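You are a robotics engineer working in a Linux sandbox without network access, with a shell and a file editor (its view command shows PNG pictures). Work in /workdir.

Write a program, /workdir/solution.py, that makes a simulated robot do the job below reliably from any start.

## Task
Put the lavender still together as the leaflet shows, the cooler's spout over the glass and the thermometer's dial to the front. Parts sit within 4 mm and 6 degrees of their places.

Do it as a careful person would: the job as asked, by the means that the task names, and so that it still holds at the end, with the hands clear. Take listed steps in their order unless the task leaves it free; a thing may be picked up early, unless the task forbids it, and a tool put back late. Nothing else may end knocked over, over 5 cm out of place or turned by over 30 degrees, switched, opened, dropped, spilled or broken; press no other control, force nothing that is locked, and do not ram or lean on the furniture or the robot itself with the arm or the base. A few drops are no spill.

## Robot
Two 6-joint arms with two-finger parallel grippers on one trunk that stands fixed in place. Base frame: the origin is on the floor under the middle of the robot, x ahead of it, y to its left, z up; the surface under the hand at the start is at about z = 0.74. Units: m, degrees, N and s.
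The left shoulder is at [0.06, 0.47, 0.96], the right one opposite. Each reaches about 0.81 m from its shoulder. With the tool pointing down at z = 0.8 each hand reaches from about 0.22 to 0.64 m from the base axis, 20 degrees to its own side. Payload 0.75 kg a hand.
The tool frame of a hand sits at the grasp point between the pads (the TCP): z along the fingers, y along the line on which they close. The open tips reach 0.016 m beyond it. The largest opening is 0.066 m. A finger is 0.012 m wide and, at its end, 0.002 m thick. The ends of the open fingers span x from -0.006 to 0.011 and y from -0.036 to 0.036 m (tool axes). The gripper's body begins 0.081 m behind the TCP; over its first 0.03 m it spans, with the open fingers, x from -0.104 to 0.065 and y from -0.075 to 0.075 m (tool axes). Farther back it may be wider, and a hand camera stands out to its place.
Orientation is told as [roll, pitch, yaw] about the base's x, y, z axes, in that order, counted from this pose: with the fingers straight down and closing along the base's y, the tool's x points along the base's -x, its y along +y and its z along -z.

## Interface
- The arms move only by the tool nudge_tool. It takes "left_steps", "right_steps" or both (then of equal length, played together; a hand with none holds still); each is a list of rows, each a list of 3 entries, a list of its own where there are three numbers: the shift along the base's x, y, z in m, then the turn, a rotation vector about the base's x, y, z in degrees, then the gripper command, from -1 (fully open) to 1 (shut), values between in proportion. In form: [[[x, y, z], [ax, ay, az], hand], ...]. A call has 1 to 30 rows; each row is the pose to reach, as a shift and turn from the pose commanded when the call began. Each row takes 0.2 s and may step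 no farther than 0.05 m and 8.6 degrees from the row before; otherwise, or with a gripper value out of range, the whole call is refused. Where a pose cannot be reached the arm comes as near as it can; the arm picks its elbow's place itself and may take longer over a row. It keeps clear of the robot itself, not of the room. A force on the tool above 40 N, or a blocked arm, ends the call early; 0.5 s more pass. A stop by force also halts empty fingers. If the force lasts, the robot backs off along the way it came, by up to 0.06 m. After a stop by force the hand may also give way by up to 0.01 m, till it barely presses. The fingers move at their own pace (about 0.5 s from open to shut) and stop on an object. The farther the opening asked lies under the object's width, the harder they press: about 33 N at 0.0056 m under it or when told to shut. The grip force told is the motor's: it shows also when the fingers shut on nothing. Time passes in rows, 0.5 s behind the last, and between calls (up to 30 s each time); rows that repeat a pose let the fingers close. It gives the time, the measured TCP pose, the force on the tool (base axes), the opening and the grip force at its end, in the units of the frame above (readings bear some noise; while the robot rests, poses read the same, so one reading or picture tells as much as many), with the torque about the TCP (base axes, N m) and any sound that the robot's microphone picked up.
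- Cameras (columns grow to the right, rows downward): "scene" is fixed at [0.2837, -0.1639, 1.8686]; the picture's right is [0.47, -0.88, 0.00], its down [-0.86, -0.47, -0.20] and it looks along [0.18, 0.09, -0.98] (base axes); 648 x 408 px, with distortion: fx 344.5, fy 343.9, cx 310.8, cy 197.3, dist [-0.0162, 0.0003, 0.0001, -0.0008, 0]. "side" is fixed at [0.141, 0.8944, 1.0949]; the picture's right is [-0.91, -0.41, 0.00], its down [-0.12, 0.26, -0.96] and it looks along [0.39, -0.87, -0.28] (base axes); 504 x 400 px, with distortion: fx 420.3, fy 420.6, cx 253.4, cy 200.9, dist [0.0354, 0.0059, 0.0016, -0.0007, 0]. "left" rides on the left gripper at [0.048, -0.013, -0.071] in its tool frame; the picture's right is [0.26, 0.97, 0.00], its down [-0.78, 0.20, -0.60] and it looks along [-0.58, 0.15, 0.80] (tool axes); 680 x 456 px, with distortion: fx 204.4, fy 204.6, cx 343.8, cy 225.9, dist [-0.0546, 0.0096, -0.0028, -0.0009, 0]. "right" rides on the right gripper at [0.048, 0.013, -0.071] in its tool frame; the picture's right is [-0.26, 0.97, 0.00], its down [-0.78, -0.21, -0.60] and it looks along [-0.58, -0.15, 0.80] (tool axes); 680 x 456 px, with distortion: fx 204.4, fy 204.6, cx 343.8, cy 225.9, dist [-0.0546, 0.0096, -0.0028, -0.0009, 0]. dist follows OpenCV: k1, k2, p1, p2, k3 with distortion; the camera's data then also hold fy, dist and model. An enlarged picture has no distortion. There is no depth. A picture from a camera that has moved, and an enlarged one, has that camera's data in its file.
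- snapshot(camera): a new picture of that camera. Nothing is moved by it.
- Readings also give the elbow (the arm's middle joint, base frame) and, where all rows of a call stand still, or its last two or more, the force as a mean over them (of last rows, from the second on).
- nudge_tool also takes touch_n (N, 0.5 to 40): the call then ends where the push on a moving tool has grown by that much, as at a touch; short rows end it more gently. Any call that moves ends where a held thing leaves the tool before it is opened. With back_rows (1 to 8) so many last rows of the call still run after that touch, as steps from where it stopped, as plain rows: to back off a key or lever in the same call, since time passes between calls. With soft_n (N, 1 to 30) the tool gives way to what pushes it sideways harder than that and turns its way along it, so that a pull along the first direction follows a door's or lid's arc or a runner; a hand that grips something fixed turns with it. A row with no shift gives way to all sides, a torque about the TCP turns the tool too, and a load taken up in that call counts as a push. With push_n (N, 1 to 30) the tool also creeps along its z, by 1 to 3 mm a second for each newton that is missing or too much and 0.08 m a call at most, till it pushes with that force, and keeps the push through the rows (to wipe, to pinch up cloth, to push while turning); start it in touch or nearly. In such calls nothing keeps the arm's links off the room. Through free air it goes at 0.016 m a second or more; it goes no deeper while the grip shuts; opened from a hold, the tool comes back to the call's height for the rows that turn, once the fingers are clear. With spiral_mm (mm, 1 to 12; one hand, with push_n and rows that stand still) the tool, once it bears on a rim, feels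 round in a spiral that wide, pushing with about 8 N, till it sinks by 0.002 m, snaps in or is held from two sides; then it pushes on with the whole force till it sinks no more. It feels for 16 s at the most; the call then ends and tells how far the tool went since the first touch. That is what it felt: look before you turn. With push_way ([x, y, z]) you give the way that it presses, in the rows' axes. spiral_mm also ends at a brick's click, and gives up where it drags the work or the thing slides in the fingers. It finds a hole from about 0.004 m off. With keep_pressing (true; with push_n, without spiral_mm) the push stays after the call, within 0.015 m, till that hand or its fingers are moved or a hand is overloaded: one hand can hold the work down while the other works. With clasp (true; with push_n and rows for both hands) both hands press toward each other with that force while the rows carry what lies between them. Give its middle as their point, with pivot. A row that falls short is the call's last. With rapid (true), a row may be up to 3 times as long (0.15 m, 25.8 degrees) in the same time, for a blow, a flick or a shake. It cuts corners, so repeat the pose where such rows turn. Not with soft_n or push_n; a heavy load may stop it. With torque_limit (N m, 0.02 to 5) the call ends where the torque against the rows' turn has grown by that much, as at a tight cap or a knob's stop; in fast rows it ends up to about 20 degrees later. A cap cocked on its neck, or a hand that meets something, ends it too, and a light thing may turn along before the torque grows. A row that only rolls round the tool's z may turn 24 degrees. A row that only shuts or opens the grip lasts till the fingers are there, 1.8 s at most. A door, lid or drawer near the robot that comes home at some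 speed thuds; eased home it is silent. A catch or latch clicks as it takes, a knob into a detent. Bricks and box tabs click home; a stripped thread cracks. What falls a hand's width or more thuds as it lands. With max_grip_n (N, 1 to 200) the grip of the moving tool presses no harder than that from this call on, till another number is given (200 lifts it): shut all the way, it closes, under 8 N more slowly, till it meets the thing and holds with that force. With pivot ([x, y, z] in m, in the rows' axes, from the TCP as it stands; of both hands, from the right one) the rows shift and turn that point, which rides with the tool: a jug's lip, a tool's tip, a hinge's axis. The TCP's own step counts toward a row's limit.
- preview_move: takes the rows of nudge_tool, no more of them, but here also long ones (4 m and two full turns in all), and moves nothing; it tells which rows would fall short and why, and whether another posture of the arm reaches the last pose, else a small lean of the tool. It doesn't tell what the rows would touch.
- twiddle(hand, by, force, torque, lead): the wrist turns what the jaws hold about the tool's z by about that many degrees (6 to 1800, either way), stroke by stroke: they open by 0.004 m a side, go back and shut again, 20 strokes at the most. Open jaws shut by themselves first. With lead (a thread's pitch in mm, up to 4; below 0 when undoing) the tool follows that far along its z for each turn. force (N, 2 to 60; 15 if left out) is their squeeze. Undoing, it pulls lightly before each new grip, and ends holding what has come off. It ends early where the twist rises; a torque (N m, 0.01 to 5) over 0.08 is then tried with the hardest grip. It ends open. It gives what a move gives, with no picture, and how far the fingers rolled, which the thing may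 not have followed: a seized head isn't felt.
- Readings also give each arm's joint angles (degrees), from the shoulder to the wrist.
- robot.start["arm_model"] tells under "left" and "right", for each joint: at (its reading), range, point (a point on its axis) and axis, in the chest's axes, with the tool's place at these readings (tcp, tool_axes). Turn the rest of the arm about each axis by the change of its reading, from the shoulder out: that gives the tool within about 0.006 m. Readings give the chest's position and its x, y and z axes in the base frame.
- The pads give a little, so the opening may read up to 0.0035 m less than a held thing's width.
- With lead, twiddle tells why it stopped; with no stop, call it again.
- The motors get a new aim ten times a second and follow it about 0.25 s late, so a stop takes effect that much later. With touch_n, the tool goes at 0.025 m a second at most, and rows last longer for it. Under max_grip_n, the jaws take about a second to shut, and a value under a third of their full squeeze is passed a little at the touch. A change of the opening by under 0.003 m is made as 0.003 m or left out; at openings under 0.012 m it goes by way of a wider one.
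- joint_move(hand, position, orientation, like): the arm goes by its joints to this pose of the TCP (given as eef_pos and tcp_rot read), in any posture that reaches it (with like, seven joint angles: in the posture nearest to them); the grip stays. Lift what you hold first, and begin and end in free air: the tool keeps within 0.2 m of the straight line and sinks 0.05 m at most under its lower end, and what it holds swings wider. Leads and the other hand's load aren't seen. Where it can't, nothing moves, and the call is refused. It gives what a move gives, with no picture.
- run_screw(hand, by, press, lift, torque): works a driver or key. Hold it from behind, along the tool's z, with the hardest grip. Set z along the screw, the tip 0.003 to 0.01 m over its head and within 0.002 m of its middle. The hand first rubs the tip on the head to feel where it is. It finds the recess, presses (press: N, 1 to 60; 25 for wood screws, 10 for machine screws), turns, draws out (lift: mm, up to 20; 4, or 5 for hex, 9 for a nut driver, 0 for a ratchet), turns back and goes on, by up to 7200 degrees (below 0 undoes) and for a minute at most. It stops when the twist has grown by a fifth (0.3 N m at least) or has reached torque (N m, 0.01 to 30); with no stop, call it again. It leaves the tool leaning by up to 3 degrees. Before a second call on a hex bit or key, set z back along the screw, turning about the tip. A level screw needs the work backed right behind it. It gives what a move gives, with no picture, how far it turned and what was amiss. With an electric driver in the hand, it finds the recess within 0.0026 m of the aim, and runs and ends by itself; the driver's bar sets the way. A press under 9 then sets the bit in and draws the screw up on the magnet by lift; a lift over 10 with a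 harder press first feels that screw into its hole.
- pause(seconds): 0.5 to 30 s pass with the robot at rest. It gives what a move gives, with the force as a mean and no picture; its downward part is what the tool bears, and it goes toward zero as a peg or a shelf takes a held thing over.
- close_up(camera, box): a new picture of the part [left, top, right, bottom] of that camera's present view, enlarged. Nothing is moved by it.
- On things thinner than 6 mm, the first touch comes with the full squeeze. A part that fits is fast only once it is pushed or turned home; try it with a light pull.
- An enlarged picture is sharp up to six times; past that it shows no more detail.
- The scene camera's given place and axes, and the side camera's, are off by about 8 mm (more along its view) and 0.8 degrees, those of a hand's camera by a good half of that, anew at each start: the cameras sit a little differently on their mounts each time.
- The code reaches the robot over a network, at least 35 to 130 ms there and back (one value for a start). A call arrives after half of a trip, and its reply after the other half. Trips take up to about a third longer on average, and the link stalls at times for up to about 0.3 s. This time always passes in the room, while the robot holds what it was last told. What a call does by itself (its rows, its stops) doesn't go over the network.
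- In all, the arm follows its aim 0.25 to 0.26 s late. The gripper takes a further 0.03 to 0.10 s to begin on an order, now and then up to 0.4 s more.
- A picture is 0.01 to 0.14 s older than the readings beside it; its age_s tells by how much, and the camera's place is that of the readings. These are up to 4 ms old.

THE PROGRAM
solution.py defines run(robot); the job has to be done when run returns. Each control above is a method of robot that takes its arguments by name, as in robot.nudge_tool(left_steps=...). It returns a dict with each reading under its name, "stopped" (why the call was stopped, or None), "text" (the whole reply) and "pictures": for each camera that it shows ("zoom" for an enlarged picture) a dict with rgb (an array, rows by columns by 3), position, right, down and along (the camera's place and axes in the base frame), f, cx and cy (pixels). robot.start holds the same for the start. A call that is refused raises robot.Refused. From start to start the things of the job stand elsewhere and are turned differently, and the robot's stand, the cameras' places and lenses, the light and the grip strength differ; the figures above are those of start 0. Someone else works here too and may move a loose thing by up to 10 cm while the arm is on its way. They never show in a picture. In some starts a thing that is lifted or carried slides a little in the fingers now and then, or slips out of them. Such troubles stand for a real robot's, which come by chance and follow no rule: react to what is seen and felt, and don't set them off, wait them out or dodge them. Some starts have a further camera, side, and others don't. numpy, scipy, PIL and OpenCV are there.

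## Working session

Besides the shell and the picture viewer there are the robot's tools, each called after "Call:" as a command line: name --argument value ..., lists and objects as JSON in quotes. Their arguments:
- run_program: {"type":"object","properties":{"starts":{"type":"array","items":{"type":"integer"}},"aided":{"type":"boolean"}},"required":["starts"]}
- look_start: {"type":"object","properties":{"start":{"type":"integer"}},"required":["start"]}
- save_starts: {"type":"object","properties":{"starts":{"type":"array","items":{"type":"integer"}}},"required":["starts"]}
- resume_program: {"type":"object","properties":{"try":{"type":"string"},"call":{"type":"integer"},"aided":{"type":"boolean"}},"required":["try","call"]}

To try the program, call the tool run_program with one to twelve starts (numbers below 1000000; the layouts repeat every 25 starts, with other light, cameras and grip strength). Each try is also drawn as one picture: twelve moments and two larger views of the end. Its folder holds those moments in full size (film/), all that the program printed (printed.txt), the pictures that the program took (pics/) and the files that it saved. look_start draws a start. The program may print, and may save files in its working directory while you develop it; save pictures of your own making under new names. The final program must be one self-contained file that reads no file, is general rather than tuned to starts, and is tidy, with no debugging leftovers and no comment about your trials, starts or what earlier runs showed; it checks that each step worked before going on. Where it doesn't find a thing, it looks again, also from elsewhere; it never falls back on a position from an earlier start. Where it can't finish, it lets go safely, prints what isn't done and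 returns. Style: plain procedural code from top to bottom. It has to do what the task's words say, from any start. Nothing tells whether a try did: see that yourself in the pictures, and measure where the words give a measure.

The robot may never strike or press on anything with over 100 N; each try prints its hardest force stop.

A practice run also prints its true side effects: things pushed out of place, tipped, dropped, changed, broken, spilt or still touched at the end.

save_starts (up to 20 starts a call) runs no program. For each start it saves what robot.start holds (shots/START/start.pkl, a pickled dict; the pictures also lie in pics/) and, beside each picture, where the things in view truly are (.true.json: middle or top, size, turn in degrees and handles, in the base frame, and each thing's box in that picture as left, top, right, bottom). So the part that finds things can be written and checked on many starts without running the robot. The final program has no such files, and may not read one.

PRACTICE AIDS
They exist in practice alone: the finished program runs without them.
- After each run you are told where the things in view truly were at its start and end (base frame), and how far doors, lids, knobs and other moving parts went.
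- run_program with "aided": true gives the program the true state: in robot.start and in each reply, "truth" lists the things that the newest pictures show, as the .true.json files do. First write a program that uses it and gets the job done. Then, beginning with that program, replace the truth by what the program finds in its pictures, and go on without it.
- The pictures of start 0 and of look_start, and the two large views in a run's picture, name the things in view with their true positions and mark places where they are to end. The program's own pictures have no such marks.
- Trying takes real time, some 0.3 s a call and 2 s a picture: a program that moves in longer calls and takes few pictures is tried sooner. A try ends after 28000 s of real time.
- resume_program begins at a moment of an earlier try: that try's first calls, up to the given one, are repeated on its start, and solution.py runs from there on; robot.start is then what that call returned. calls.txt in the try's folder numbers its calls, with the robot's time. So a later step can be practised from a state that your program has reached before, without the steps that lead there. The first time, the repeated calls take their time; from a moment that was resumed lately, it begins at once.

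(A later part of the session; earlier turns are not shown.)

```bash
cd /workdir && cat src/00_head.py src/10_shapes.py src/20_mesh.py
```

```text
from collections import namedtuple
from itertools import product

import cv2
import numpy as np
from scipy.spatial import ConvexHull, cKDTree
from scipy.spatial.transform import Rotation

MM = 0.001
DEG = np.pi / 180
TABLE = 0.74


# ---------------------------------------------------------------- geometry

def turn(vector):
    return Rotation.from_rotvec(vector).as_matrix()


def turn_of(matrix):
    return Rotation.from_matrix(matrix).as_rotvec()


def about(axis, angle):
    """Rotation matrices about the axis "x", "y" or "z"."""
    k = "xyz".index(axis)
    i, j = (k + 1) % 3, (k + 2) % 3
    axes = np.zeros(np.shape(angle) + (3, 3))
    axes[..., k, k] = 1
    axes[..., i, i] = axes[..., j, j] = np.cos(angle)
    axes[..., j, i], axes[..., i, j] = np.sin(angle), -np.sin(angle)
    return axes


def frame(position=(0, 0, 0), axes=np.eye(3)):
    pose = np.zeros(np.broadcast_shapes(np.shape(position)[:-1], np.shape(axes)[:-2]) + (4, 4))
    pose[..., :3, :3], pose[..., :3, 3], pose[..., 3, 3] = axes, position, 1
    return pose


def inverse(pose):
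    axes = np.swapaxes(pose[..., :3, :3], -1, -2)
    return frame(-(axes @ pose[..., :3, 3:])[..., 0], axes)


def apply(pose, points):
    origin = pose[..., None, :3, 3] if pose.ndim > 2 else pose[:3, 3]
    return np.asarray(points) @ np.swapaxes(pose[..., :3, :3], -1, -2) + origin


def unit(vectors):
    return vectors / np.maximum(np.linalg.norm(vectors, axis=-1, keepdims=True), 1e-12)


def wrap(angle, period=2 * np.pi):
    return (angle + period / 2) % period - period / 2


def yaw_of(pose):
    return np.arctan2(pose[..., 1, 0] - pose[..., 0, 1], pose[..., 0, 0] + pose[..., 1, 1])


def moved(pose, change):
    """The pose after a shift and turn in its own axes."""
    return pose @ frame(change[:3], turn(change[3:]))


def twist_about(pose):
    """Takes a shift and turn in a frame's own axes to a shift and turn about the base origin."""
    twist = np.zeros((6, 6))
    twist[:3, :3] = twist[3:, 3:] = pose[:3, :3]
    twist[:3, 3:] = np.cross(pose[:3, 3], pose[:3, :3].T).T
    return twist

# ---------------------------------------------------------------- the parts (mm, each standing on z = 0)

PAINTS = ["copper", "brass", "wood", "oak", "black", "steel", "lavender", "glass", "blue", "white", "marble", "other"]


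def hoop(inner, outer, low, high):
    return [(inner, low), (outer, low), (outer, high), (inner, high), (inner, low)]


def bead(radius, z, thick):
    return [(radius + thick * np.cos(a), z + thick * np.sin(a)) for a in np.arange(9) * np.pi / 4]


def slab(paint, x0, x1, y0, y1, height, bevel):
    rings = [[(x0 + d, y0 + d, z), (x1 - d, y0 + d, z), (x1 - d, y1 - d, z), (x0 + d, y1 - d, z)]
             for d, z in ((bevel, 0), (0, bevel), (0, height - bevel), (bevel, height))]
    return "skin", paint, rings + [[np.mean(rings[-1], 0)] * 4]


SHAPES = {
    "board": [slab("wood", -82, 82, -154.5, 154.5, 15.6, 1.2)]
    + [("round", "brass", [(r - 4.3, 19.6), (r, 21.7), (r - 2.3, 21.8), (r - 4.3, 19.6)], (x, y, 0))
       for r, x, y in [(52, 18, 85), (30, 18, 85), (33, 18, -85), (27, -44, -85)]],
    "rest": [slab("wood", -25.6, 25.6, -194.5, 59.5, 11.7, 0.8),
             ("round", "wood", [(0, 12), (16, 12), (16, 100), (0, 100)]),
             ("round", "wood", [(0, 12), (16, 12), (16, 26), (0, 26)], (0, -170, 0)),
             ("round", "wood", [(0, 12), (11, 12), (11, 40), (0, 40)], (0, 46, 0))],
    "burner": [("round", "brass", [(0, 0), (23, 0), (24.7, 1.7), (24.8, 22), (24, 24), (8.9, 30), (8.9, 36), (0, 36)]),
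               ("round", "white", [(0, 36), (3.9, 36), (3.9, 41), (2.9, 42), (0, 42)])],
    "glass": [("round", "glass", [(0, 0), (21.8, 0), (22, 49.5), (0, 49.5)]), ("round", "blue", bead(21.2, 50.7, 1.2))],
    "stove": [("round", "black", hoop(43.4, 47, 0, 9.8)), ("round", "black", hoop(43.4, 47, 40, 57.8))]
    + [("box", "black", [(43.7, -4.8, 9), (46.5, 4.8, 40.2)], angle) for angle in range(30, 360, 60)],
    "pedestal": [("round", "oak", [(0, 0), (26.5, 0), (28, 1.6), (28, 15.8), (21, 24), (21, 41.8), (28, 50), (28, 72.8),
                                   (26, 75), (0, 75)])],
    "pot": [("round", "copper", [(0, 0), (37.5, 0), (41, 2.6), (41, 5.2), (47.4, 7.3), (52.7, 16), (56, 29), (53, 46.3),
                                 (49.6, 52.5), (41.9, 62.8), (27.8, 70), (28, 86.8), (27.9, 87.7), (27.2, 88),
                                 (26.6, 87.4), (25.7, 68), (0, 68)])]
    + [("tube", "brass", [(-14, s * 52, 46), (-12.2, s * 66, 54), (-7.4, s * 69, 55.8), (7.4, s * 69, 55.8),
                          (12.2, s * 66, 54), (14, s * 52, 46)], 2.4) for s in (-1, 1)],
    "bucket": [("round", "copper", [(0, 0), (36, 0), (36.3, 3.5), (39.8, 5.5), (43.8, 82), (44.9, 83.7), (43.4, 85),
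                                    (42.6, 83.2), (38, 10), (0, 10)]),
               ("round", "brass", bead(41.3, 30, 0.9)),
               ("tube", "brass", [(-39.8, 0, 17.8), (-57.7, 0, 16.3), (-61.6, 0, 13), (-62, 0, 4)], 3.4)],
    "column": [("round", "copper", [(20, 0), (22.6, 0), (23.8, 2.1), (24.4, 6.8), (27.8, 7.6), (27.8, 47), (28.8, 49),
                                    (27.4, 50), (26.7, 49.6), (25.7, 10), (20, 10), (20, 0)]),
               ("round", "brass", bead(28, 20.2, 0.8))],
    "coil": [("round", "copper", hoop(20, 27.4, 0, 5)),
             ("tube", "copper", [(24 * np.cos(a), 24 * np.sin(a), 10.5 + 1.65 * a) for a in np.arange(78) * np.pi / 8]
              + [(7.5, -19, 67), (0, 0, 80)], 3.3),
             ("round", "brass", [(0, 79), (4, 79), (11, 87.6), (11.1, 105), (9.5, 105), (8.2, 103), (8, 92), (0, 92)])],
    "sieve": [("round", "steel", [(0, 0), (23.5, 0), (23.5, 28), (0, 28)]),
              ("round", "lavender", [(0, 28), (22, 28), (20, 30), (0, 31)]),
              ("round", "brass", [(0, 30), (3, 30), (3, 47.5), (5.9, 47.6), (5.9, 60.5), (4.9, 61.6), (0, 61.8)])],
    "dome": [("round", "copper", [(0, 0), (22.6, 0), (23.8, 2.1), (24.4, 6.6), (27.8, 7.6), (28.6, 12.6), (38, 22),
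                                  (41.8, 34), (37.3, 48.2), (25.3, 58.8), (10.8, 69), (11, 85.7), (9.6, 85.7), (9, 72),
                                  (0, 72)]),
             ("round", "brass", bead(11, 85.1, 0.8))],
    "pipe": [("round", "copper", [(0, 103), (8.9, 103), (8.9, 133.8), (0, 133.8)]),
             ("round", "brass", [(0, 100.3), (10.8, 100.3), (10.8, 103), (0, 103)]),
             ("round", "brass", [(0, 26.5), (10.8, 26.5), (10.8, 29.2), (0, 29.2)], (0, -170, 0)),
             ("tube", "copper", [(0, 0, 118.4), (0, -66, 137.2), (0, -78, 137.3), (0, -88.5, 134.2), (0, -151.7, 107.3),
                                 (0, -163, 96.4), (0, -169.7, 80.8), (0, -170, 29)], 5.9)],
    "dial": [("disc", "brass", [(0, -6), (15.1, -6), (15.9, -5.1), (15.9, 5.1), (15.1, 6), (0, 6)], (0, 0, 60.8)),
             ("disc", "white", [(0, -6.4), (14, -6.4), (14, -6), (0, -6)], (0, 0, 60.8)),
             ("round", "brass", [(0, 40.3), (5.9, 40.3), (5.9, 45.8), (0, 45.8)]),
             ("round", "steel", [(0, 20), (2, 20), (2, 40.3), (0, 40.3)])],
}

# A finger's cross sections from the hand to the tip: z, x from, x to, y from, y to (tool axes, hand shut).
FINGER = [(-75, -16.4, 20.8, 6.8, 25.1), (-58.7, -16.2, 20.9, 6.9, 25.2), (-54.4, -23.5, 27.6, 6.5, 24.9),
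          (-48.3, -22.8, 29.2, 5.8, 24.3), (-44.4, -21.6, 27.7, 5.6, 24.9), (-38.9, -19.3, 21.2, 4.9, 24.3),
          (15.9, 0.4, 10.0, -0.4, 1.2)]


def finger_shape(side):
    rings = [[(x0, y0, z), (x1, y0, z), (x1, y1, z), (x0, y1, z)] for z, x0, x1, y0, y1 in FINGER]
    rings = np.array(rings + [[np.mean(rings[-1], 0)] * 4])
    return [("skin", "black", rings if side > 0 else rings[:, ::-1] * (1, -1, 1))]


def rings_of(piece):
    """The cross sections (in mm) whose skin is this piece of a shape."""
    kind, points = piece[0], np.array(piece[2], float)
    if kind == "box":
        (x0, y0, z0), (x1, y1, z1) = points
        corners = np.array([(x0, y0), (x1, y0), (x1, y1), (x0, y1)])
        middle = np.tile(corners.mean(0), (4, 1))
        rings = np.array([np.c_[xy, np.full(4, z)] for xy, z in
                          ((middle, z0), (corners, z0), (corners, z1), (middle, z1))])
        return rings @ about("z", piece[3] * DEG).T if len(piece) > 3 else rings
    if kind == "skin":
        return points
    if kind == "tube":
        steps = unit(np.diff(points, axis=0))
        ways = unit(np.r_[steps[:1], steps[1:] + steps[:-1], steps[-1:]])
        angles = np.arange(12)[:, None] * np.pi / 6
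        side, rings = np.array([0.6, 0.64, 0.48]), []
        for point, way in zip(points, ways):
            side = unit(side - way * (side @ way))
            rings.append(point + piece[3] * (np.cos(angles) * side + np.sin(angles) * np.cross(way, side)))
        return np.array([np.tile(points[0], (12, 1))] + rings + [np.tile(points[-1], (12, 1))])
    count = 32 if points[:, 0].max() > 13 else 20
    angles = np.arange(count) * 2 * np.pi / count
    rings = np.stack([points[:, :1] * np.cos(angles), points[:, :1] * np.sin(angles),
                      np.repeat(points[:, 1:], count, 1)], -1)
    if kind == "disc":
        rings = rings @ about("y", np.pi / 2).T
    return rings + (piece[3] if len(piece) > 3 else 0)


def build_mesh(pieces):
    points, faces, paints, edges = [], [], [], []
    point_count = face_count = 0
    for piece in pieces:
        rings = rings_of(piece) * MM
        k, n = rings.shape[:2]
        v = point_count + np.arange(k * n).reshape(k, n)
        w = np.roll(v, -1, 1)
        f = face_count + np.arange((k - 1) * n).reshape(k - 1, n)
        points.append(rings.reshape(-1, 3))
        faces.append(np.stack([v[:-1], w[:-1], w[1:], v[1:]], -1).reshape(-1, 4))
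        paints.append(np.full(f.size, PAINTS.index(piece[1])))
        edges.append(np.stack([v[:-1], v[1:], np.roll(f, 1, 1), f], -1).reshape(-1, 4))
        edges.append(np.stack([v[1:-1], w[1:-1], f[:-1], f[1:]], -1).reshape(-1, 4))
        if np.allclose(rings[0], rings[-1]):
            edges.append(np.stack([v[0], w[0], f[-1], f[0]], -1))
        point_count += v.size
        face_count += f.size
    points, faces = np.concatenate(points), np.concatenate(faces)
    quads = points[faces]
    normals = np.cross(quads[:, 2] - quads[:, 0], quads[:, 3] - quads[:, 1])
    centres, edges = quads.mean(1), np.concatenate(edges)
    convex = ((centres[edges[:, 3]] - points[edges[:, :2]].mean(1)) * normals[edges[:, 2]]).sum(1) < 0
    return {"points": points, "faces": faces, "paints": np.concatenate(paints), "edges": edges[convex],
            "normals": unit(normals), "centres": centres, "areas": np.linalg.norm(normals, axis=1) / 2}


def surface_points(mesh, spacing=0.004):
    """Points spread evenly over a mesh."""
    random = np.random.default_rng(0)
    count = int(8 * mesh["areas"].sum() / spacing ** 2)
    quads = mesh["points"][mesh["faces"][random.choice(len(mesh["areas"]), count, p=mesh["areas"] / mesh["areas"].sum())]]
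    u, v = random.random((2, count, 1))
    points = (quads[:, 0] * (1 - u) + quads[:, 1] * u) * (1 - v) + (quads[:, 3] * (1 - u) + quads[:, 2] * u) * v
    points = np.r_[mesh["points"], points]
    return points[np.unique(np.floor(points / spacing), axis=0, return_index=True)[1]]


# ---------------------------------------------------------------- pictures

def camera_pose(picture):
    axes = np.array([picture["right"], picture["down"], picture["along"]], float).T
    return frame(picture["position"], turn(turn_of(axes)))


def project(picture, points):
    """Pixels of points given in the camera's axes."""
    depth = np.maximum(points[..., 2], 0.004)
    x, y = points[..., 0] / depth, points[..., 1] / depth
    if picture.get("dist") is not None:
        k1, k2, p1, p2, k3 = picture["dist"]
        r2 = np.minimum(x * x + y * y, 9)
        scale = 1 + r2 * (k1 + r2 * (k2 + r2 * k3))
        x, y = (x * scale + 2 * p1 * x * y + p2 * (r2 + 2 * x * x),
                y * scale + 2 * p2 * x * y + p1 * (r2 + 2 * y * y))
    return np.stack([x * picture["f"] + picture["cx"], y * picture.get("fy", picture["f"]) + picture["cy"]], -1)


def inside(picture, pixels, margin=0):
    height, width = picture["rgb"].shape[:2]
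    return ((pixels > margin) & (pixels < np.array([width, height]) - 1 - margin)).all(-1)


def cast(bodies, rays):
    """Depth, paint and body of the first face that each ray (z = 1) meets; bodies are in camera axes."""
    depth, paint, owner = np.full(len(rays), np.inf), np.full(len(rays), -1), np.full(len(rays), -1)
    for number, (mesh, points, normals, front) in enumerate(bodies):
        quads = points[mesh["faces"][front]]
        ahead = quads[..., 2] > 0.002
        flat = quads[..., :2] / np.maximum(quads[..., 2:], 1e-6)
        low, high = flat.min(1), flat.max(1)
        low[~ahead.any(1)] = np.inf
        near = np.flatnonzero(((rays[:, :2] >= low.min(0, initial=np.inf))
                               & (rays[:, :2] <= high.max(0, initial=-np.inf))).all(1))
        x, y = rays[near, :1], rays[near, 1:2]
        ray, face = np.nonzero((x >= low[:, 0]) & (x <= high[:, 0]) & (y >= low[:, 1]) & (y <= high[:, 1]))
        ray = near[ray]
        sides = np.cross(quads, np.roll(quads, -1, 1))
        hit = (np.einsum("ijk,ik->ij", sides[face], rays[ray]) <= 1e-14).all(1)
        ray, face = ray[hit], face[hit]
        normal = normals[front][face]
        reach = (normal * quads[face, 0]).sum(1) / np.minimum((normal * rays[ray]).sum(1), -1e-9)
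        order = np.argsort(-reach)
        order = order[(reach[order] < depth[ray[order]]) & (reach[order] > 0.002)]
        depth[ray[order]], owner[ray[order]] = reach[order], number
        paint[ray[order]] = mesh["paints"][front][face[order]]
    return depth, paint, owner


def seen_from(camera, mesh, pose):
    local = inverse(camera) @ pose
    normals = mesh["normals"] @ local[:3, :3].T
    front = (normals * apply(local, mesh["centres"])).sum(1) < -1e-9
    return mesh, apply(local, mesh["points"]), normals, front


def outline(picture, camera, scene, wanted, spacing, margin=4):
    """Points along the visible outlines of the wanted things; scene maps names to (mesh, pose)."""
    names = list(scene)
    bodies = [seen_from(camera, *scene[name]) for name in names]
    found = []
    for name in wanted:
        mesh, points, _, front = bodies[names.index(name)]
        edges = mesh["edges"][front[mesh["edges"][:, 2]] != front[mesh["edges"][:, 3]]]
        a, b = points[edges[:, 0]], points[edges[:, 1]]
        length = np.linalg.norm(project(picture, a) - project(picture, b), axis=1)
        length = np.cumsum(np.minimum(length, 2500) * (np.maximum(a[:, 2], b[:, 2]) > 0.01))
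        if not len(length):
            continue
        marks = np.arange(spacing / 2, length[-1], spacing)
        index = np.searchsorted(length, marks)
        part = ((length[index] - marks) / np.diff(length, prepend=0)[index])[:, None]
        edges, a, b = edges[index], a[index], b[index]
        point = a + part * (b - a)
        face = np.where(front[edges[:, 2]], edges[:, 2], edges[:, 3])
        outward = unit(np.cross(b - a, point))
        outward *= np.sign((outward * (point - points[mesh["faces"][face]].mean(1))).sum(1))[:, None]
        keep = (point[:, 2] > 0.012) & inside(picture, project(picture, point), margin)
        found.append([array[keep] for array in (point, unit(b - a), outward, mesh["paints"][face],
                                                np.full(len(point), names.index(name)))])
    if not found:
        return None
    point, along, outward, paint, body = (np.concatenate(column) for column in zip(*found))
    pixel = project(picture, point)
    tangent = unit(project(picture, point + 1e-5 * along) - pixel)
    normal = np.c_[tangent[:, 1], -tangent[:, 0]]
    scale = ((project(picture, point + 1e-5 * outward) - pixel) * normal).sum(1) / 1e-5
    normal, scale = normal * np.sign(scale)[:, None], np.maximum(np.abs(scale), 1.0)
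    beside = point + outward * (0.5 / scale)[:, None]
    depth, behind, _ = cast(bodies, beside / beside[:, 2:])
    keep = depth > point[:, 2] - 0.001 - 2 / scale
    lines = {"point": apply(camera, point), "push": (outward * scale[:, None]) @ camera[:3, :3].T, "pixel": pixel,
             "normal": normal, "scale": scale, "paint": paint, "behind": behind, "name": np.array(names)[body]}
    return {key: value[keep] for key, value in lines.items()} if keep.any() else None
```

```bash
cd /workdir && cat src/30_match.py src/40_arm.py src/50_belief.py
```

```text
# ---------------------------------------------------------------- matching outlines to a picture

# Clusters of each paint's colours: share, then mean and spread of log(R/G), log(G/B) and log(G).
COLOURS = {
    "copper": [(0.32, 0.53, 0.75, 4.54, 0.06, 0.17, 0.26), (0.3, 0.6, 1.08, 4.27, 0.07, 0.21, 0.24),
               (0.13, 0.89, 1.21, 3.8, 0.16, 0.25, 0.3), (0.17, 0.38, 0.35, 4.93, 0.1, 0.14, 0.3),
               (0.08, 1.17, 0.75, 3.19, 0.2, 0.25, 0.3)],
    "brass": [(0.38, 0.23, 1.13, 4.74, 0.05, 0.25, 0.28), (0.34, 0.26, 1.54, 4.51, 0.05, 0.21, 0.25),
              (0.24, 0.17, 0.6, 5.1, 0.06, 0.2, 0.28), (0.04, 0.48, 1.28, 3.81, 0.11, 0.27, 0.35)],
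    "wood": [(0.52, 0.41, 0.69, 4.27, 0.04, 0.14, 0.25), (0.38, 0.44, 0.96, 4.0, 0.04, 0.16, 0.28),
             (0.1, 0.33, 0.37, 4.49, 0.06, 0.12, 0.26)],
    "oak": [(0.58, 0.25, 0.5, 4.9, 0.04, 0.1, 0.25), (0.42, 0.3, 0.82, 4.47, 0.04, 0.19, 0.27)],
    "black": [(0.69, 0.08, 0.15, 3.04, 0.13, 0.18, 0.38), (0.31, 0.02, 0.01, 3.7, 0.08, 0.09, 0.5)],
    "steel": [(1, 0, 0, 4.9, 0.035, 0.04, 0.3)],
    "lavender": [(0.58, 0.18, -0.52, 4.23, 0.06, 0.15, 0.3), (0.42, 0.28, -0.76, 3.74, 0.08, 0.12, 0.3)],
    "glass": [(0.75, -0.15, -0.04, 4.82, 0.07, 0.05, 0.3), (0.25, -0.32, -0.1, 4.81, 0.08, 0.05, 0.3)],
    "blue": [(1, -0.4, -0.4, 4.6, 0.2, 0.2, 0.4)],
    "white": [(1, 0.01, 0.01, 5.3, 0.04, 0.04, 0.25)],
    "marble": [(1, 0, 0, 5.2, 0.035, 0.04, 0.32)],
    "other": [(0.8, 0, 0.1, 4.6, 0.5, 0.5, 0.8), (0.2, -0.86, 0.29, 4.54, 0.32, 0.09, 0.3)],
}


def colour_features(rgb):
    logs = np.log(rgb + 10.0)
    return np.stack([logs[..., 0] - logs[..., 1], logs[..., 1] - logs[..., 2], logs[..., 1]], -1)


def colour_table(cast_of_light):
    """How likely each of 64^3 colours is for each paint; the last row is for an unknown background."""
    levels = np.arange(2, 256, 4, dtype=np.float32)
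    rgb = np.stack(np.meshgrid(levels, levels, levels, indexing="ij"), -1).reshape(-1, 3)
    clipped = np.clip((rgb.min(1, keepdims=True) - 225) / 25, 0, 1)
    features = colour_features(rgb) - np.r_[cast_of_light, 0] * (1 - clipped)
    table = np.full((len(PAINTS) + 1, len(rgb)), 1e-4, np.float32)
    for row, paint in zip(table, PAINTS):
        for share, *numbers in COLOURS[paint]:
            mean, spread = np.reshape(numbers, (2, 3))
            row += share / spread.prod() * (1 + (((features - mean) / spread) ** 2).sum(1) / 12) ** -7.5
    table[-1] = sum(share * table[PAINTS.index(paint)] for paint, share in
                    (("marble", 0.5), ("other", 0.4), ("black", 0.1)))
    return table


def colour_cast(picture):
    """The tint of the grey and white surfaces in a picture."""
    rgb = cv2.blur(picture["rgb"], (5, 5))[::3, ::3].reshape(-1, 3)
    features = colour_features(rgb[(rgb.max(1) < 245) & (rgb.min(1) > 90)])[:, :2]
    tint = np.zeros(2)
    for width in (0.25, 0.15, 0.08, 0.05):
        near = features[np.linalg.norm(features - tint, axis=1) < width]
        tint = np.median(near, 0) if len(near) > 50 else tint
    return tint


def colour_index(rgb):
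    rgb = np.clip(rgb, 0, 255).astype(np.int32) >> 2
    return rgb[..., 0] << 12 | rgb[..., 1] << 6 | rgb[..., 2]


def prepare(picture, table):
    smooth = cv2.GaussianBlur(picture["rgb"].astype(np.float32), (0, 0), 0.7)
    return dict(picture, smooth=smooth, table=table, maps={})


def paint_map(picture, paint, blur):
    """For each pixel, the chance that it shows this paint rather than another or the background."""
    if (paint, blur) not in picture["maps"]:
        colours = picture["table"][:, colour_index(picture["smooth"])]
        rivals = colours[-1] + 0.25 * (colours[:PAINTS.index("white")].sum(0) - colours[paint]).clip(0)
        picture["maps"][paint, blur] = cv2.GaussianBlur(colours[paint] / (colours[paint] + rivals), (0, 0), blur)
    return picture["maps"][paint, blur]


def contrast(picture, lines, places, blur):
    """How much more of its paint an outline has inside than outside at each trial (places: points x trials x 2)."""
    places, scores = places.astype(np.float32), 0
    for paint in np.unique(lines["paint"]):
        rows = lines["paint"] == paint
        step = ((1 + blur) * lines["normal"][rows, None]).astype(np.float32)
        within, beyond = (cv2.remap(paint_map(picture, paint, blur), places[rows] + side * step, None,
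                                    cv2.INTER_LINEAR, borderMode=cv2.BORDER_REPLICATE) for side in (-1, 1))
        scores += (within - beyond).sum(0)
    return scores / len(places)


def telling_points(lines, count):
    """An even sample of the outline points that have another paint behind them."""
    pick = np.flatnonzero(lines["paint"] != lines["behind"])
    return pick[np.unique(np.linspace(0, len(pick) - 1, count).astype(int))] if len(pick) else pick


def edge_choices(picture, lines, reach):
    """The three likeliest edges across each outline point: their offsets in pixels and their weights."""
    steps = np.arange(-reach - 3, reach + 4, dtype=float)
    tangent = lines["normal"][:, None, ::-1] * (1, -1)
    places = lines["pixel"][:, None] + steps[:, None] * lines["normal"][:, None]
    colours = sum(cv2.remap(picture["smooth"], (places + shift * tangent).astype(np.float32), None,
                            cv2.INTER_LINEAR, borderMode=cv2.BORDER_REPLICATE) for shift in (-1.5, 0, 1.5)) / 3
    change = colours[:, 2:] - colours[:, :-2]
    grey = change.mean(-1, keepdims=True)
    strength = np.sqrt(grey[..., 0] ** 2 + 2.5 * ((change - grey) ** 2).sum(-1))
    index = colour_index(colours)
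    table = picture["table"]
    own = table[lines["paint"][:, None], index]
    other = table[lines["behind"][:, None], index]
    stray = 0.1 * table[PAINTS.index("black")][index] * (lines["behind"] >= 0)[:, None]
    total = own + other + stray + 0.01
    own, other = 0.03 + own / total, 0.03 + (other + stray) / total
    fit = np.maximum(own[:, 1:-5], own[:, :-6]) * np.maximum(other[:, 5:-1], other[:, 6:])
    before, middle, after = strength[:, 1:-3], strength[:, 2:-2], strength[:, 3:-1]
    peak = (middle >= before) & (middle > after) & inside(picture, places[:, 3:-3], 2)
    weight = peak * fit * middle ** 2 / (middle ** 2 + 18.0 ** 2)
    offset = steps[3:-3] + 0.5 * (before - after) / np.minimum(before + after - 2 * middle, -1e-6)
    best = np.argsort(-weight * np.exp(-0.5 * (steps[3:-3] / reach) ** 2), axis=1)[:, :3]
    return np.take_along_axis(offset, best, 1).clip(-reach, reach), np.take_along_axis(weight, best, 1)


def assign(offsets, weights, expected, width):
    """For each point, the edge offset that it most likely belongs to, and how far that is to be trusted."""
    chance = weights * np.exp(-0.5 * ((offsets - expected[:, None]) / width[:, None]) ** 2)
    total = chance.sum(1)
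    return (chance * offsets).sum(1) / np.maximum(total, 1e-30), total / (total + 0.12)


def wrenches(lines):
    """How many pixels each point moves outward per unit of a shift and of a turn about the base origin."""
    return np.c_[lines["push"], np.cross(lines["point"], lines["push"])]


def rough_match(picture, lines, twists):
    """Searches for the change (in standard deviations; twists: points x 6 x n) that best fits the colours."""
    pick, count = telling_points(lines, 250), twists.shape[2]
    if len(pick) < 8:
        return np.zeros(count)
    camera, random = lines["camera"], np.random.default_rng(0)
    lines = {key: lines[key][pick] for key in ("point", "normal", "paint", "pixel")}
    shifts = twists[pick, :3] + np.cross(twists[pick, 3:], lines["point"][:, :, None], axis=1)
    local = apply(inverse(camera), lines["point"])[:, None] + 1e-3 * shifts.transpose(0, 2, 1) @ camera[:3, :3]
    flow = (project(picture, local) - lines["pixel"][:, None]) / 1e-3
    size = np.sqrt((flow ** 2).sum((1, 2)).mean())
    elite, root = np.zeros((1, count)), np.eye(count) * 1.3
    for stage, tries in enumerate((2500, 800, 600, 500, 400)):
        blur = float(np.clip(np.round(size * 0.25 / 1.7 ** stage), 1, 6))
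        trials = elite[random.integers(len(elite), size=tries)] + random.standard_normal((tries, count)) @ root
        trials[:len(elite)] = elite
        scores = contrast(picture, lines, lines["pixel"][:, None] + trials @ flow, blur)
        elite = trials[np.argsort(0.0025 * (trials ** 2).sum(1) - scores)[:25]]
        values, axes = np.linalg.eigh(np.cov(elite.T).reshape(count, count) * 0.5 + root.T @ root * 0.03)
        root = (axes * np.sqrt(values)).T
    return elite[0]


# ---------------------------------------------------------------- the arms

HANDS = ("left", "right")
SHOULDER = {"left": np.array([0.06, 0.47, 0.96]), "right": np.array([0.06, -0.47, 0.96])}
UPPER_ARM, FOREARM, WRIST = np.array([0.06, 0, 0.3]), 0.3, 0.1997
POINTING_DOWN = np.diag([-1.0, 1.0, -1.0])
LOWEST = np.array([-100, -60, 24, -170, 12, -170]) * DEG
HIGHEST = np.array([100, 70, 160, 170, 120, 170]) * DEG
SAG = np.array([0, 2.0, 1.3, 2.3, 1.3, 0]) * DEG
SAG_PER_NEWTON = np.array([0, 0.4, 0.3, 1.0, 1.0, 1.0]) * DEG
STICKING = np.array([0.14, 0.09, 0.42, 0.14, 0.2, 0.11]) * DEG
STICKING_WITH_LEVER = np.array([0, 1.25, 0, 0, 0, 0]) * DEG


def aimed(azimuth, tilt):
    """Axes of a tool that closes level and is raised by tilt from straight down toward azimuth."""
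    return about("z", azimuth) @ about("y", -tilt) @ POINTING_DOWN


def linkage(hand, joints):
    """The tool's pose, and each joint's axis and a point on it."""
    q1, q2, q3, q4, q5, q6 = np.moveaxis(joints, -1, 0)
    swing = about("z", q1)
    forearm = swing @ about("y", q2 + q3)
    rolled = forearm @ about("z", q4)
    tool = rolled @ about("y", q5) @ about("z", q6)
    elbow = SHOULDER[hand] + swing @ about("y", q2) @ UPPER_ARM
    wrist = elbow + FOREARM * forearm[..., 2]
    shoulder = np.broadcast_to(SHOULDER[hand], elbow.shape)
    axes = np.stack([swing[..., 2], swing[..., 1], swing[..., 1], forearm[..., 2], rolled[..., 1], tool[..., 2]], -2)
    points = np.stack([shoulder, shoulder, elbow, wrist, wrist, wrist], -2)
    return frame(wrist + WRIST * tool[..., 2], tool), axes, points


def joints_for(hand, pose):
    wrist = pose[..., :3, 3] - WRIST * pose[..., :3, 2] - SHOULDER[hand]
    span, upper = np.linalg.norm(wrist, axis=-1), np.linalg.norm(UPPER_ARM)
    q1 = np.arctan2(wrist[..., 1], wrist[..., 0])
    lean = np.arccos(wrist[..., 2] / span)
    q2 = lean - np.arccos(np.clip((upper ** 2 + span ** 2 - FOREARM ** 2) / (2 * upper * span), -1, 1))
    q2 = q2 - np.arctan2(UPPER_ARM[0], UPPER_ARM[2])
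    pitch = lean + np.arccos(np.clip((FOREARM ** 2 + span ** 2 - upper ** 2) / (2 * FOREARM * span), -1, 1))
    rest = about("y", -pitch) @ about("z", -q1) @ pose[..., :3, :3]
    return np.stack([q1, q2, pitch - q2, np.arctan2(rest[..., 1, 2], rest[..., 0, 2]),
                     np.arccos(np.clip(rest[..., 2, 2], -1, 1)), np.arctan2(rest[..., 2, 1], -rest[..., 2, 0])], -1)


def give_of(hand, joints, load):
    """How far each joint sags below its command, and how far friction lets it stay from there."""
    tool, axes, points = linkage(hand, joints)
    lever = (np.cross(tool[..., None, :3, 3] - points, (0, 0, -1)) * axes).sum(-1)
    return (SAG + load * SAG_PER_NEWTON) * lever, STICKING + STICKING_WITH_LEVER * np.abs(lever)


# Balls (x, y, z, radius in mm, tool axes) that fill the right gripper's body and one of its shut fingers.
BODY_BALLS = np.array([(x, y, -92, 16) for x in (-7, 7) for y in range(-62, 63, 31)]
                      + [(x, y, z, 24) for x in (-90, -55, -20, -2) for y in (-6, 6) for z in (-127,)]
                      + [(52, 13, -85, 17), (30, 8, -92, 11), (0, 0, -160, 35), (0, 0, -200, 38)], float)
FINGER_BALLS = np.array([(x, y, z, r) for xs, y, z, r in [
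    ((2.5, 7.5), 1.5, 13, 3), ((0, 8), 3, 5, 3.5), ((-3, 9), 5, -5, 5), ((-5, 11), 8, -17, 6.5),
    ((-8, 11), 12, -30, 8.5), ((-12, 17), 15, -46, 11), ((-6, 10), 16, -65, 12)] for x in xs], float)


def hand_balls(hand, width):
    """Balls in tool axes that fill a gripper, the fingers' first."""
    finger = FINGER_BALLS * MM + (0, width / 2, 0, 0)
    return np.r_[finger, finger * (1, -1, 1, 1), BODY_BALLS * MM * (1, 1 if hand == "right" else -1, 1, 1)]


def arm_balls(hand, joints):
    """Balls in the base frame that fill the upper arm and the forearm."""
    shoulder, elbow, wrist = (linkage(hand, joints)[2][..., k, None, :] for k in (0, 2, 3))
    parts = np.linspace(0, 1, 7)[:, None]
    centres = np.concatenate([shoulder + parts * (elbow - shoulder), elbow + parts * (wrist - elbow)], -2)
    radii = np.r_[np.full(7, 0.065), np.linspace(0.05, 0.035, 7)]
    return np.concatenate([centres, np.broadcast_to(radii[:, None], centres.shape[:-1] + (1,))], -1)


# ---------------------------------------------------------------- what is believed about the room

MESHES = {name: build_mesh(pieces) for name, pieces in SHAPES.items()}
FINGER_MESHES = {side: build_mesh(finger_shape(side)) for side in (-1, 1)}
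CLOUDS = {name: surface_points(mesh) for name, mesh in MESHES.items()}
ROUND = ("burner", "glass", "pedestal", "column", "sieve", "dome")
MOUNTS = {"left": frame((0.048, -0.013, -0.0705), turn(np.array([-31.17, -24.0, 72.44]) * DEG)),
          "right": frame((0.048, 0.013, -0.0705), turn(np.array([-25.71, -33.37, 100.8]) * DEG))}
LINKS = ("base", "joints", "flange", "tool", "camera")
BLOCKS = [f"{hand} {link}" for hand in HANDS for link in LINKS] + ["scene camera", "side camera"] + list(SHAPES)
SLOT = {block: slice(6 * k, 6 * k + 6) for k, block in enumerate(BLOCKS)}
UNKNOWNS = 6 * len(BLOCKS)


def spread(shift, angle):
    """Six standard deviations from millimetres and degrees."""
    return np.r_[np.broadcast_to(shift, 3) * MM, np.broadcast_to(angle, 3) * DEG]


SHAKE = spread(0.5, 0.09)


def first_belief(pictures):
    """Each frame's pose in its parent's, and one covariance of all their errors."""
    belief = {"value": {}, "parent": {}, "cov": np.zeros((UNKNOWNS, UNKNOWNS)), "joints": {}, "width": {}}
    for hand in HANDS:
        parent = None
        for link, value, deviation in zip(LINKS, (
                frame(SHOULDER[hand]), np.zeros(6), frame((-0.0006, 0, -0.0018)), frame(), MOUNTS[hand]), (
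                spread((4, 4, 2), (0.25, 0.3, 0.7)), np.array([0.05, 0.6, 0.6, 2.3, 2.3, 0.05]) * DEG,
                spread((0.8, 0.8, 1.1), (0.25, 0.25, 2.6)), SHAKE, spread((3, 3, 6), 0.45))):
            belief = with_frame(belief, f"{hand} {link}", value, deviation, parent)
            parent = f"{hand} {link}"
    for camera in {"scene", "side"} & set(pictures):
        belief = with_frame(belief, camera + " camera", camera_pose(pictures[camera]), spread((8, 8, 16), 0.8))
    return belief


def with_frame(belief, block, value, deviation, parent=None):
    """The belief with all that it held about this frame replaced."""
    cov = belief["cov"].copy()
    cov[SLOT[block]] = cov[:, SLOT[block]] = 0
    cov[SLOT[block], SLOT[block]] = np.diag(deviation ** 2)
    return dict(belief, cov=cov, value={**belief["value"], block: value}, parent={**belief["parent"], block: parent})


def without(belief, *names):
    return dict(belief, value={block: value for block, value in belief["value"].items() if block not in names})


def middle_of(name, pose):
    return apply(pose, (CLOUDS[name].min(0) + CLOUDS[name].max(0)) / 2)


def things_in(belief):
    return [name for name in SHAPES if name in belief["value"]]


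def traced(belief, block):
    """A frame's pose in the base frame, and its twist about the base origin per unit of each unknown."""
    if block is None:
        return np.eye(4), np.zeros((6, UNKNOWNS))
    pose, twists = traced(belief, belief["parent"][block])
    hand, _, link = block.partition(" ")
    if link == "joints":
        base = pose @ frame(-SHOULDER[hand])
        tool, axes, points = linkage(hand, belief["joints"][hand] + belief["value"][block])
        axes = axes @ base[:3, :3].T
        twists[:, SLOT[block]] = np.c_[np.cross(apply(base, points), axes), axes].T
        return base @ tool, twists
    pose = pose @ belief["value"][block]
    twists[:, SLOT[block]] = twist_about(pose)
    return pose, twists


def pose_of(belief, block):
    return traced(belief, block)[0]


def tool_at(belief, hand, joints):
    """The tool's true poses at these joint readings."""
    base, offsets, flange, shake = (belief["value"][f"{hand} {link}"] for link in LINKS[:4])
    return base @ frame(-SHOULDER[hand]) @ linkage(hand, joints + offsets)[0] @ flange @ shake


def joints_to_reach(belief, hand, poses):
    """The joint readings at which the tool truly has these poses."""
    base, offsets, flange, shake = (belief["value"][f"{hand} {link}"] for link in LINKS[:4])
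    return joints_for(hand, frame(SHOULDER[hand]) @ inverse(base) @ poses @ inverse(flange @ shake)) - offsets


def corrected(belief, change):
    return dict(belief, value={
        block: value + change[SLOT[block]] if value.ndim == 1 else moved(value, change[SLOT[block]])
        for block, value in belief["value"].items()})


def loosened(belief, block, deviation, pivot=None):
    """The belief after a frame may have shifted and turned by this much, in the axes of the pivot's pose."""
    lever = np.eye(6) if pivot is None else twist_about(inverse(pose_of(belief, block)) @ pivot)
    noise = lever * deviation
    if block in ROUND:
        noise[5] = 0
    cov = belief["cov"].copy()
    cov[SLOT[block], SLOT[block]] += noise @ noise.T
    return dict(belief, cov=cov)


def fastened(belief, name, parent):
    """The belief that this thing from now on moves with that frame."""
    (pose, twists), (carrier, carrier_twists) = traced(belief, name), traced(belief, parent)
    mixing = np.eye(UNKNOWNS)
    mixing[SLOT[name]] = twist_about(inverse(pose)) @ (twists - carrier_twists)
    return dict(belief, cov=mixing @ belief["cov"] @ mixing.T, parent={**belief["parent"], name: parent},
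                value={**belief["value"], name: inverse(carrier) @ pose})


def after_move(belief, hand, joints, width):
    """The belief with an arm's new readings; the play in its joints is forgotten as it moves."""
    way = np.abs(joints - belief["joints"].get(hand, joints)).max()
    belief = dict(belief, joints={**belief["joints"], hand: joints}, width={**belief["width"], hand: width})
    if way < 0.05 * DEG:
        return belief
    block, kept = hand + " tool", 0.95 * np.exp(-way / (15 * DEG))
    shake, cov = belief["value"][block], belief["cov"].copy()
    cov[SLOT[block]] *= kept
    cov[:, SLOT[block]] *= kept
    cov[SLOT[block], SLOT[block]] += np.diag(SHAKE ** 2 * (1 - kept ** 2))
    shake = frame(kept * shake[:3, 3], turn(kept * turn_of(shake[:3, :3])))
    return dict(belief, cov=cov, value={**belief["value"], block: shake})


# ---------------------------------------------------------------- learning from a picture

def hidden_by_arms(belief, camera_name, origin, points):
    balls = []
    for hand in HANDS:
        if hand != camera_name:
            body = hand_balls(hand, 0)[2 * len(FINGER_BALLS):]
            balls += [arm_balls(hand, belief["joints"][hand]),
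                      np.c_[apply(pose_of(belief, hand + " tool"), body[:, :3]), body[:, 3]]]
    balls = np.concatenate(balls)
    centres, rays = balls[:, :3] - origin, points - origin
    along = np.clip(unit(rays) @ centres.T, 0, np.linalg.norm(rays, axis=1)[:, None])
    return ((centres ** 2).sum(1) - 2 * along * (unit(rays) @ centres.T) + along ** 2 < balls[:, 3] ** 2).any(1)


def expected_lines(belief, picture, names, spacing=5.0):
    """The outline points expected in a picture, each with its twist against the camera per unknown."""
    camera, camera_twists = traced(belief, picture["camera"] + " camera")
    scene, twists = {}, {}
    for name in things_in(belief):
        pose, twists[name] = traced(belief, name)
        scene[name] = MESHES[name], pose
    for hand in HANDS:
        tool, tool_twists = traced(belief, hand + " tool")
        for side, mesh in FINGER_MESHES.items():
            finger = f"{hand} finger {side}"
            scene[finger] = mesh, tool @ frame((0, side * (belief["width"][hand] / 2 - 0.0003), 0))
            twists[finger] = tool_twists
    lines = outline(picture, camera, scene, names, spacing)
    if lines is None:
        return None
    keep = ~hidden_by_arms(belief, picture["camera"], camera[:3, 3], lines["point"])
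    lines = {key: value[keep] for key, value in lines.items()}
    lines["body"] = np.array([names.index(name) for name in lines["name"]], int)
    return dict(lines, camera=camera, twists=np.array([twists[name] - camera_twists for name in names])) \
        if keep.sum() > 5 else None


def root_of(cov):
    values, axes = np.linalg.eigh(cov)
    return axes[:, values > 1e-14] * np.sqrt(values[values > 1e-14])


def slopes_of(lines, root):
    """How many pixels each outline point moves outward per standard deviation of each unknown."""
    slopes, forces = np.zeros((len(lines["body"]), root.shape[1])), wrenches(lines)
    for body, twists in enumerate(lines["twists"]):
        slopes[lines["body"] == body] = forces[lines["body"] == body] @ (twists @ root)
    return slopes


def fitted(belief, picture, names):
    """The belief after the named outlines are laid on the picture's edges; also each one's size and fit."""
    lines = expected_lines(belief, picture, names)
    if lines is None:
        return belief, {}
    root = root_of(belief["cov"])
    state = np.zeros(root.shape[1])
    slopes = slopes_of(lines, root)
    doubt = np.median(np.linalg.norm(slopes, axis=1))
    if doubt > 2.5:
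        main = np.linalg.eigh(slopes.T @ slopes)[1][:, ::-1][:, :6]
        twists = (lines["twists"] @ (root @ main))[lines["body"]]
        state = main @ rough_match(picture, lines, twists)
    for slack in (1, 0.5, 0.2, 0) if doubt > 2.5 else (1, 0.4, 0):
        if state.any():
            lines = expected_lines(corrected(belief, root @ state), picture, names)
            if lines is None:
                return belief, {}
            slopes = slopes_of(lines, root)
        blur = np.hypot(0.8, 0.35 * MM * lines["scale"])
        width = np.hypot(blur, slack * np.clip(1.5 * np.linalg.norm(slopes, axis=1), 1, 4.5))
        offsets, weights = edge_choices(picture, lines, int(np.clip(2.2 * width.max(), 4, 12)))
        counts = np.bincount(lines["body"], minlength=len(names))
        share = np.minimum(1, 50 / counts[lines["body"]])
        step = np.zeros(len(state))
        for _ in range(3):
            aims, trust = assign(offsets, weights, slopes @ step, width)
            weighted = slopes.T * (trust * share / width ** 2)
            information = np.eye(len(state)) + weighted @ slopes
            step = np.linalg.solve(information, weighted @ aims - state)
        state = state + step
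    belief = dict(corrected(belief, root @ state), cov=root @ np.linalg.solve(information, root.T))
    telling = [(lines["body"] == body) & (lines["paint"] != lines["behind"]) for body in range(len(names))]
    return belief, {name: (rows.sum(), trust[rows].mean()) for name, rows in zip(names, telling) if rows.any()}


# ---------------------------------------------------------------- finding things

WORK_AREA = np.array([(0.2, -0.68), (0.88, 0.68)])
BOARD_HEIGHT = 0.016
ALIKE_TURNS = {"pot": 2, "stove": 6}


def best_places(belief, picture, name, attitudes):
    """Poses at which this thing, resting in one of these attitudes, best fits the picture's colours."""
    camera, mesh = pose_of(belief, picture["camera"] + " camera"), MESHES[name]
    cell = np.clip(0.15 * (camera[2, 3] - TABLE), 0.08, 0.16)
    steps = np.arange(-cell / 2, cell / 2, 0.006)
    shifts = np.stack(np.meshgrid(steps, steps, 0), -1).reshape(-1, 3)
    main_paint = np.bincount(mesh["paints"], mesh["areas"] * (mesh["paints"] != PAINTS.index("steel"))).argmax()
    found = []
    for x in np.arange(WORK_AREA[0, 0] + cell / 2, WORK_AREA[1, 0], cell):
        for y in np.arange(WORK_AREA[0, 1] + cell / 2, WORK_AREA[1, 1], cell):
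            local = apply(inverse(camera), shifts * 1.5 + (x, y, TABLE + 0.03))
            pixels = project(picture, local)[local[:, 2] > 0.05]
            columns, rows = pixels[inside(picture, pixels)].astype(int).T
            if paint_map(picture, main_paint, 2.0)[rows, columns].max(initial=0) < 0.3:
                continue
            for attitude in attitudes:
                pose = frame((x, y, TABLE)) @ attitude
                lines = outline(picture, camera, {name: (mesh, pose)}, [name], 3.0, -150)
                if lines is None or len(telling_points(lines, 80)) < 8:
                    continue
                lines = {key: value[telling_points(lines, 80)] for key, value in lines.items()}
                places = project(picture, apply(inverse(camera), lines["point"])[:, None] + shifts @ camera[:3, :3])
                blur = float(np.clip(np.round(0.003 * np.median(lines["scale"])), 1, 6))
                scores = contrast(picture, lines, places, blur)
                for _ in range(2):
                    best = scores.argmax()
                    found.append((scores[best], frame(shifts[best]) @ pose))
                    scores[np.linalg.norm(shifts - shifts[best], axis=1) < 0.03] = -1
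    return [(score, pose) for score, pose in sorted(found, key=lambda entry: -entry[0]) if score > 0.08]


def on_ground(belief, picture, name, pose):
    """The pose of a thing that was taken to be on the table, raised along the line of sight if it is over the board."""
    if "board" not in belief["value"] or name == "rest":
        return pose
    ray = pose_of(belief, picture["camera"] + " camera")[:3, 3] - pose[:3, 3]
    corner = CLOUDS["board"].max(0)
    raised = frame(ray / ray[2] * BOARD_HEIGHT) @ pose
    return raised if (np.abs(middle_of(name, inverse(pose_of(belief, "board")) @ raised)) < corner)[:2].all() else pose


def overlaps(belief, name, pose):
    """Whether a thing at this pose would stand in another."""
    points = apply(pose, CLOUDS[name])
    for other in things_in(belief):
        local = apply(inverse(pose_of(belief, other)), points)
        low, high = CLOUDS[other].min(0), CLOUDS[other].max(0)
        if other not in (name, "board") and ((local > low) & (local < high - (0, 0, 0.004))).all(1).mean() > 0.3:
            return True
    return False


def with_sighting(belief, picture, name, pose):
    """The belief with a thing added where this camera sees it, so as wrongly placed as the camera is."""
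    belief = with_frame(belief, name, pose, np.zeros(6))
    level = pose[2, 2] > 0.999 and pose[2, 3] < TABLE + 0.001
    slack = spread((5, 5, 0.1), (0.05, 0.05, 4)) if level else spread((5, 5, 2), (4, 4, 8))
    belief = loosened(belief, name, slack, frame(middle_of(name, pose)))
    camera, twists = traced(belief, picture["camera"] + " camera")
    ray, drift = pose[:3, 3] - camera[:3, 3], twists[:3] + np.cross(twists[3:].T, pose[:3, 3]).T
    mixing = np.eye(UNKNOWNS)
    mixing[SLOT[name]] += np.r_[pose[:3, :3].T @ (drift - np.outer(ray / ray[2], drift[2])),
                                np.outer(pose[2, :3], twists[5]) * (name not in ROUND)]
    return dict(belief, cov=mixing @ belief["cov"] @ mixing.T)


def best_turned(belief, picture, name):
    """The belief with a nearly round thing turned about its axis to where its small features fit best."""
    best, best_belief = -np.inf, belief
    for angle in np.arange(0, 360 / ALIKE_TURNS.get(name, 1), 6) * DEG:
        trial = with_turn(belief, name, angle)
        lines = expected_lines(trial, picture, [name], 2.5)
        if lines is None:
            continue
        width = np.hypot(1, 1.2 * MM * lines["scale"])
        trust = assign(*edge_choices(picture, lines, 6), np.zeros(len(width)), width)[1]
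        if (trust - 0.3).sum() > best:
            best, best_belief = (trust - 0.3).sum(), trial
    return best_belief


def with_turn(belief, name, angle):
    turned = frame(axes=about("z", angle))
    mixing = np.eye(UNKNOWNS)
    mixing[SLOT[name], SLOT[name]] = twist_about(inverse(turned))
    return dict(belief, cov=mixing @ belief["cov"] @ mixing.T,
                value={**belief["value"], name: belief["value"][name] @ turned})
```

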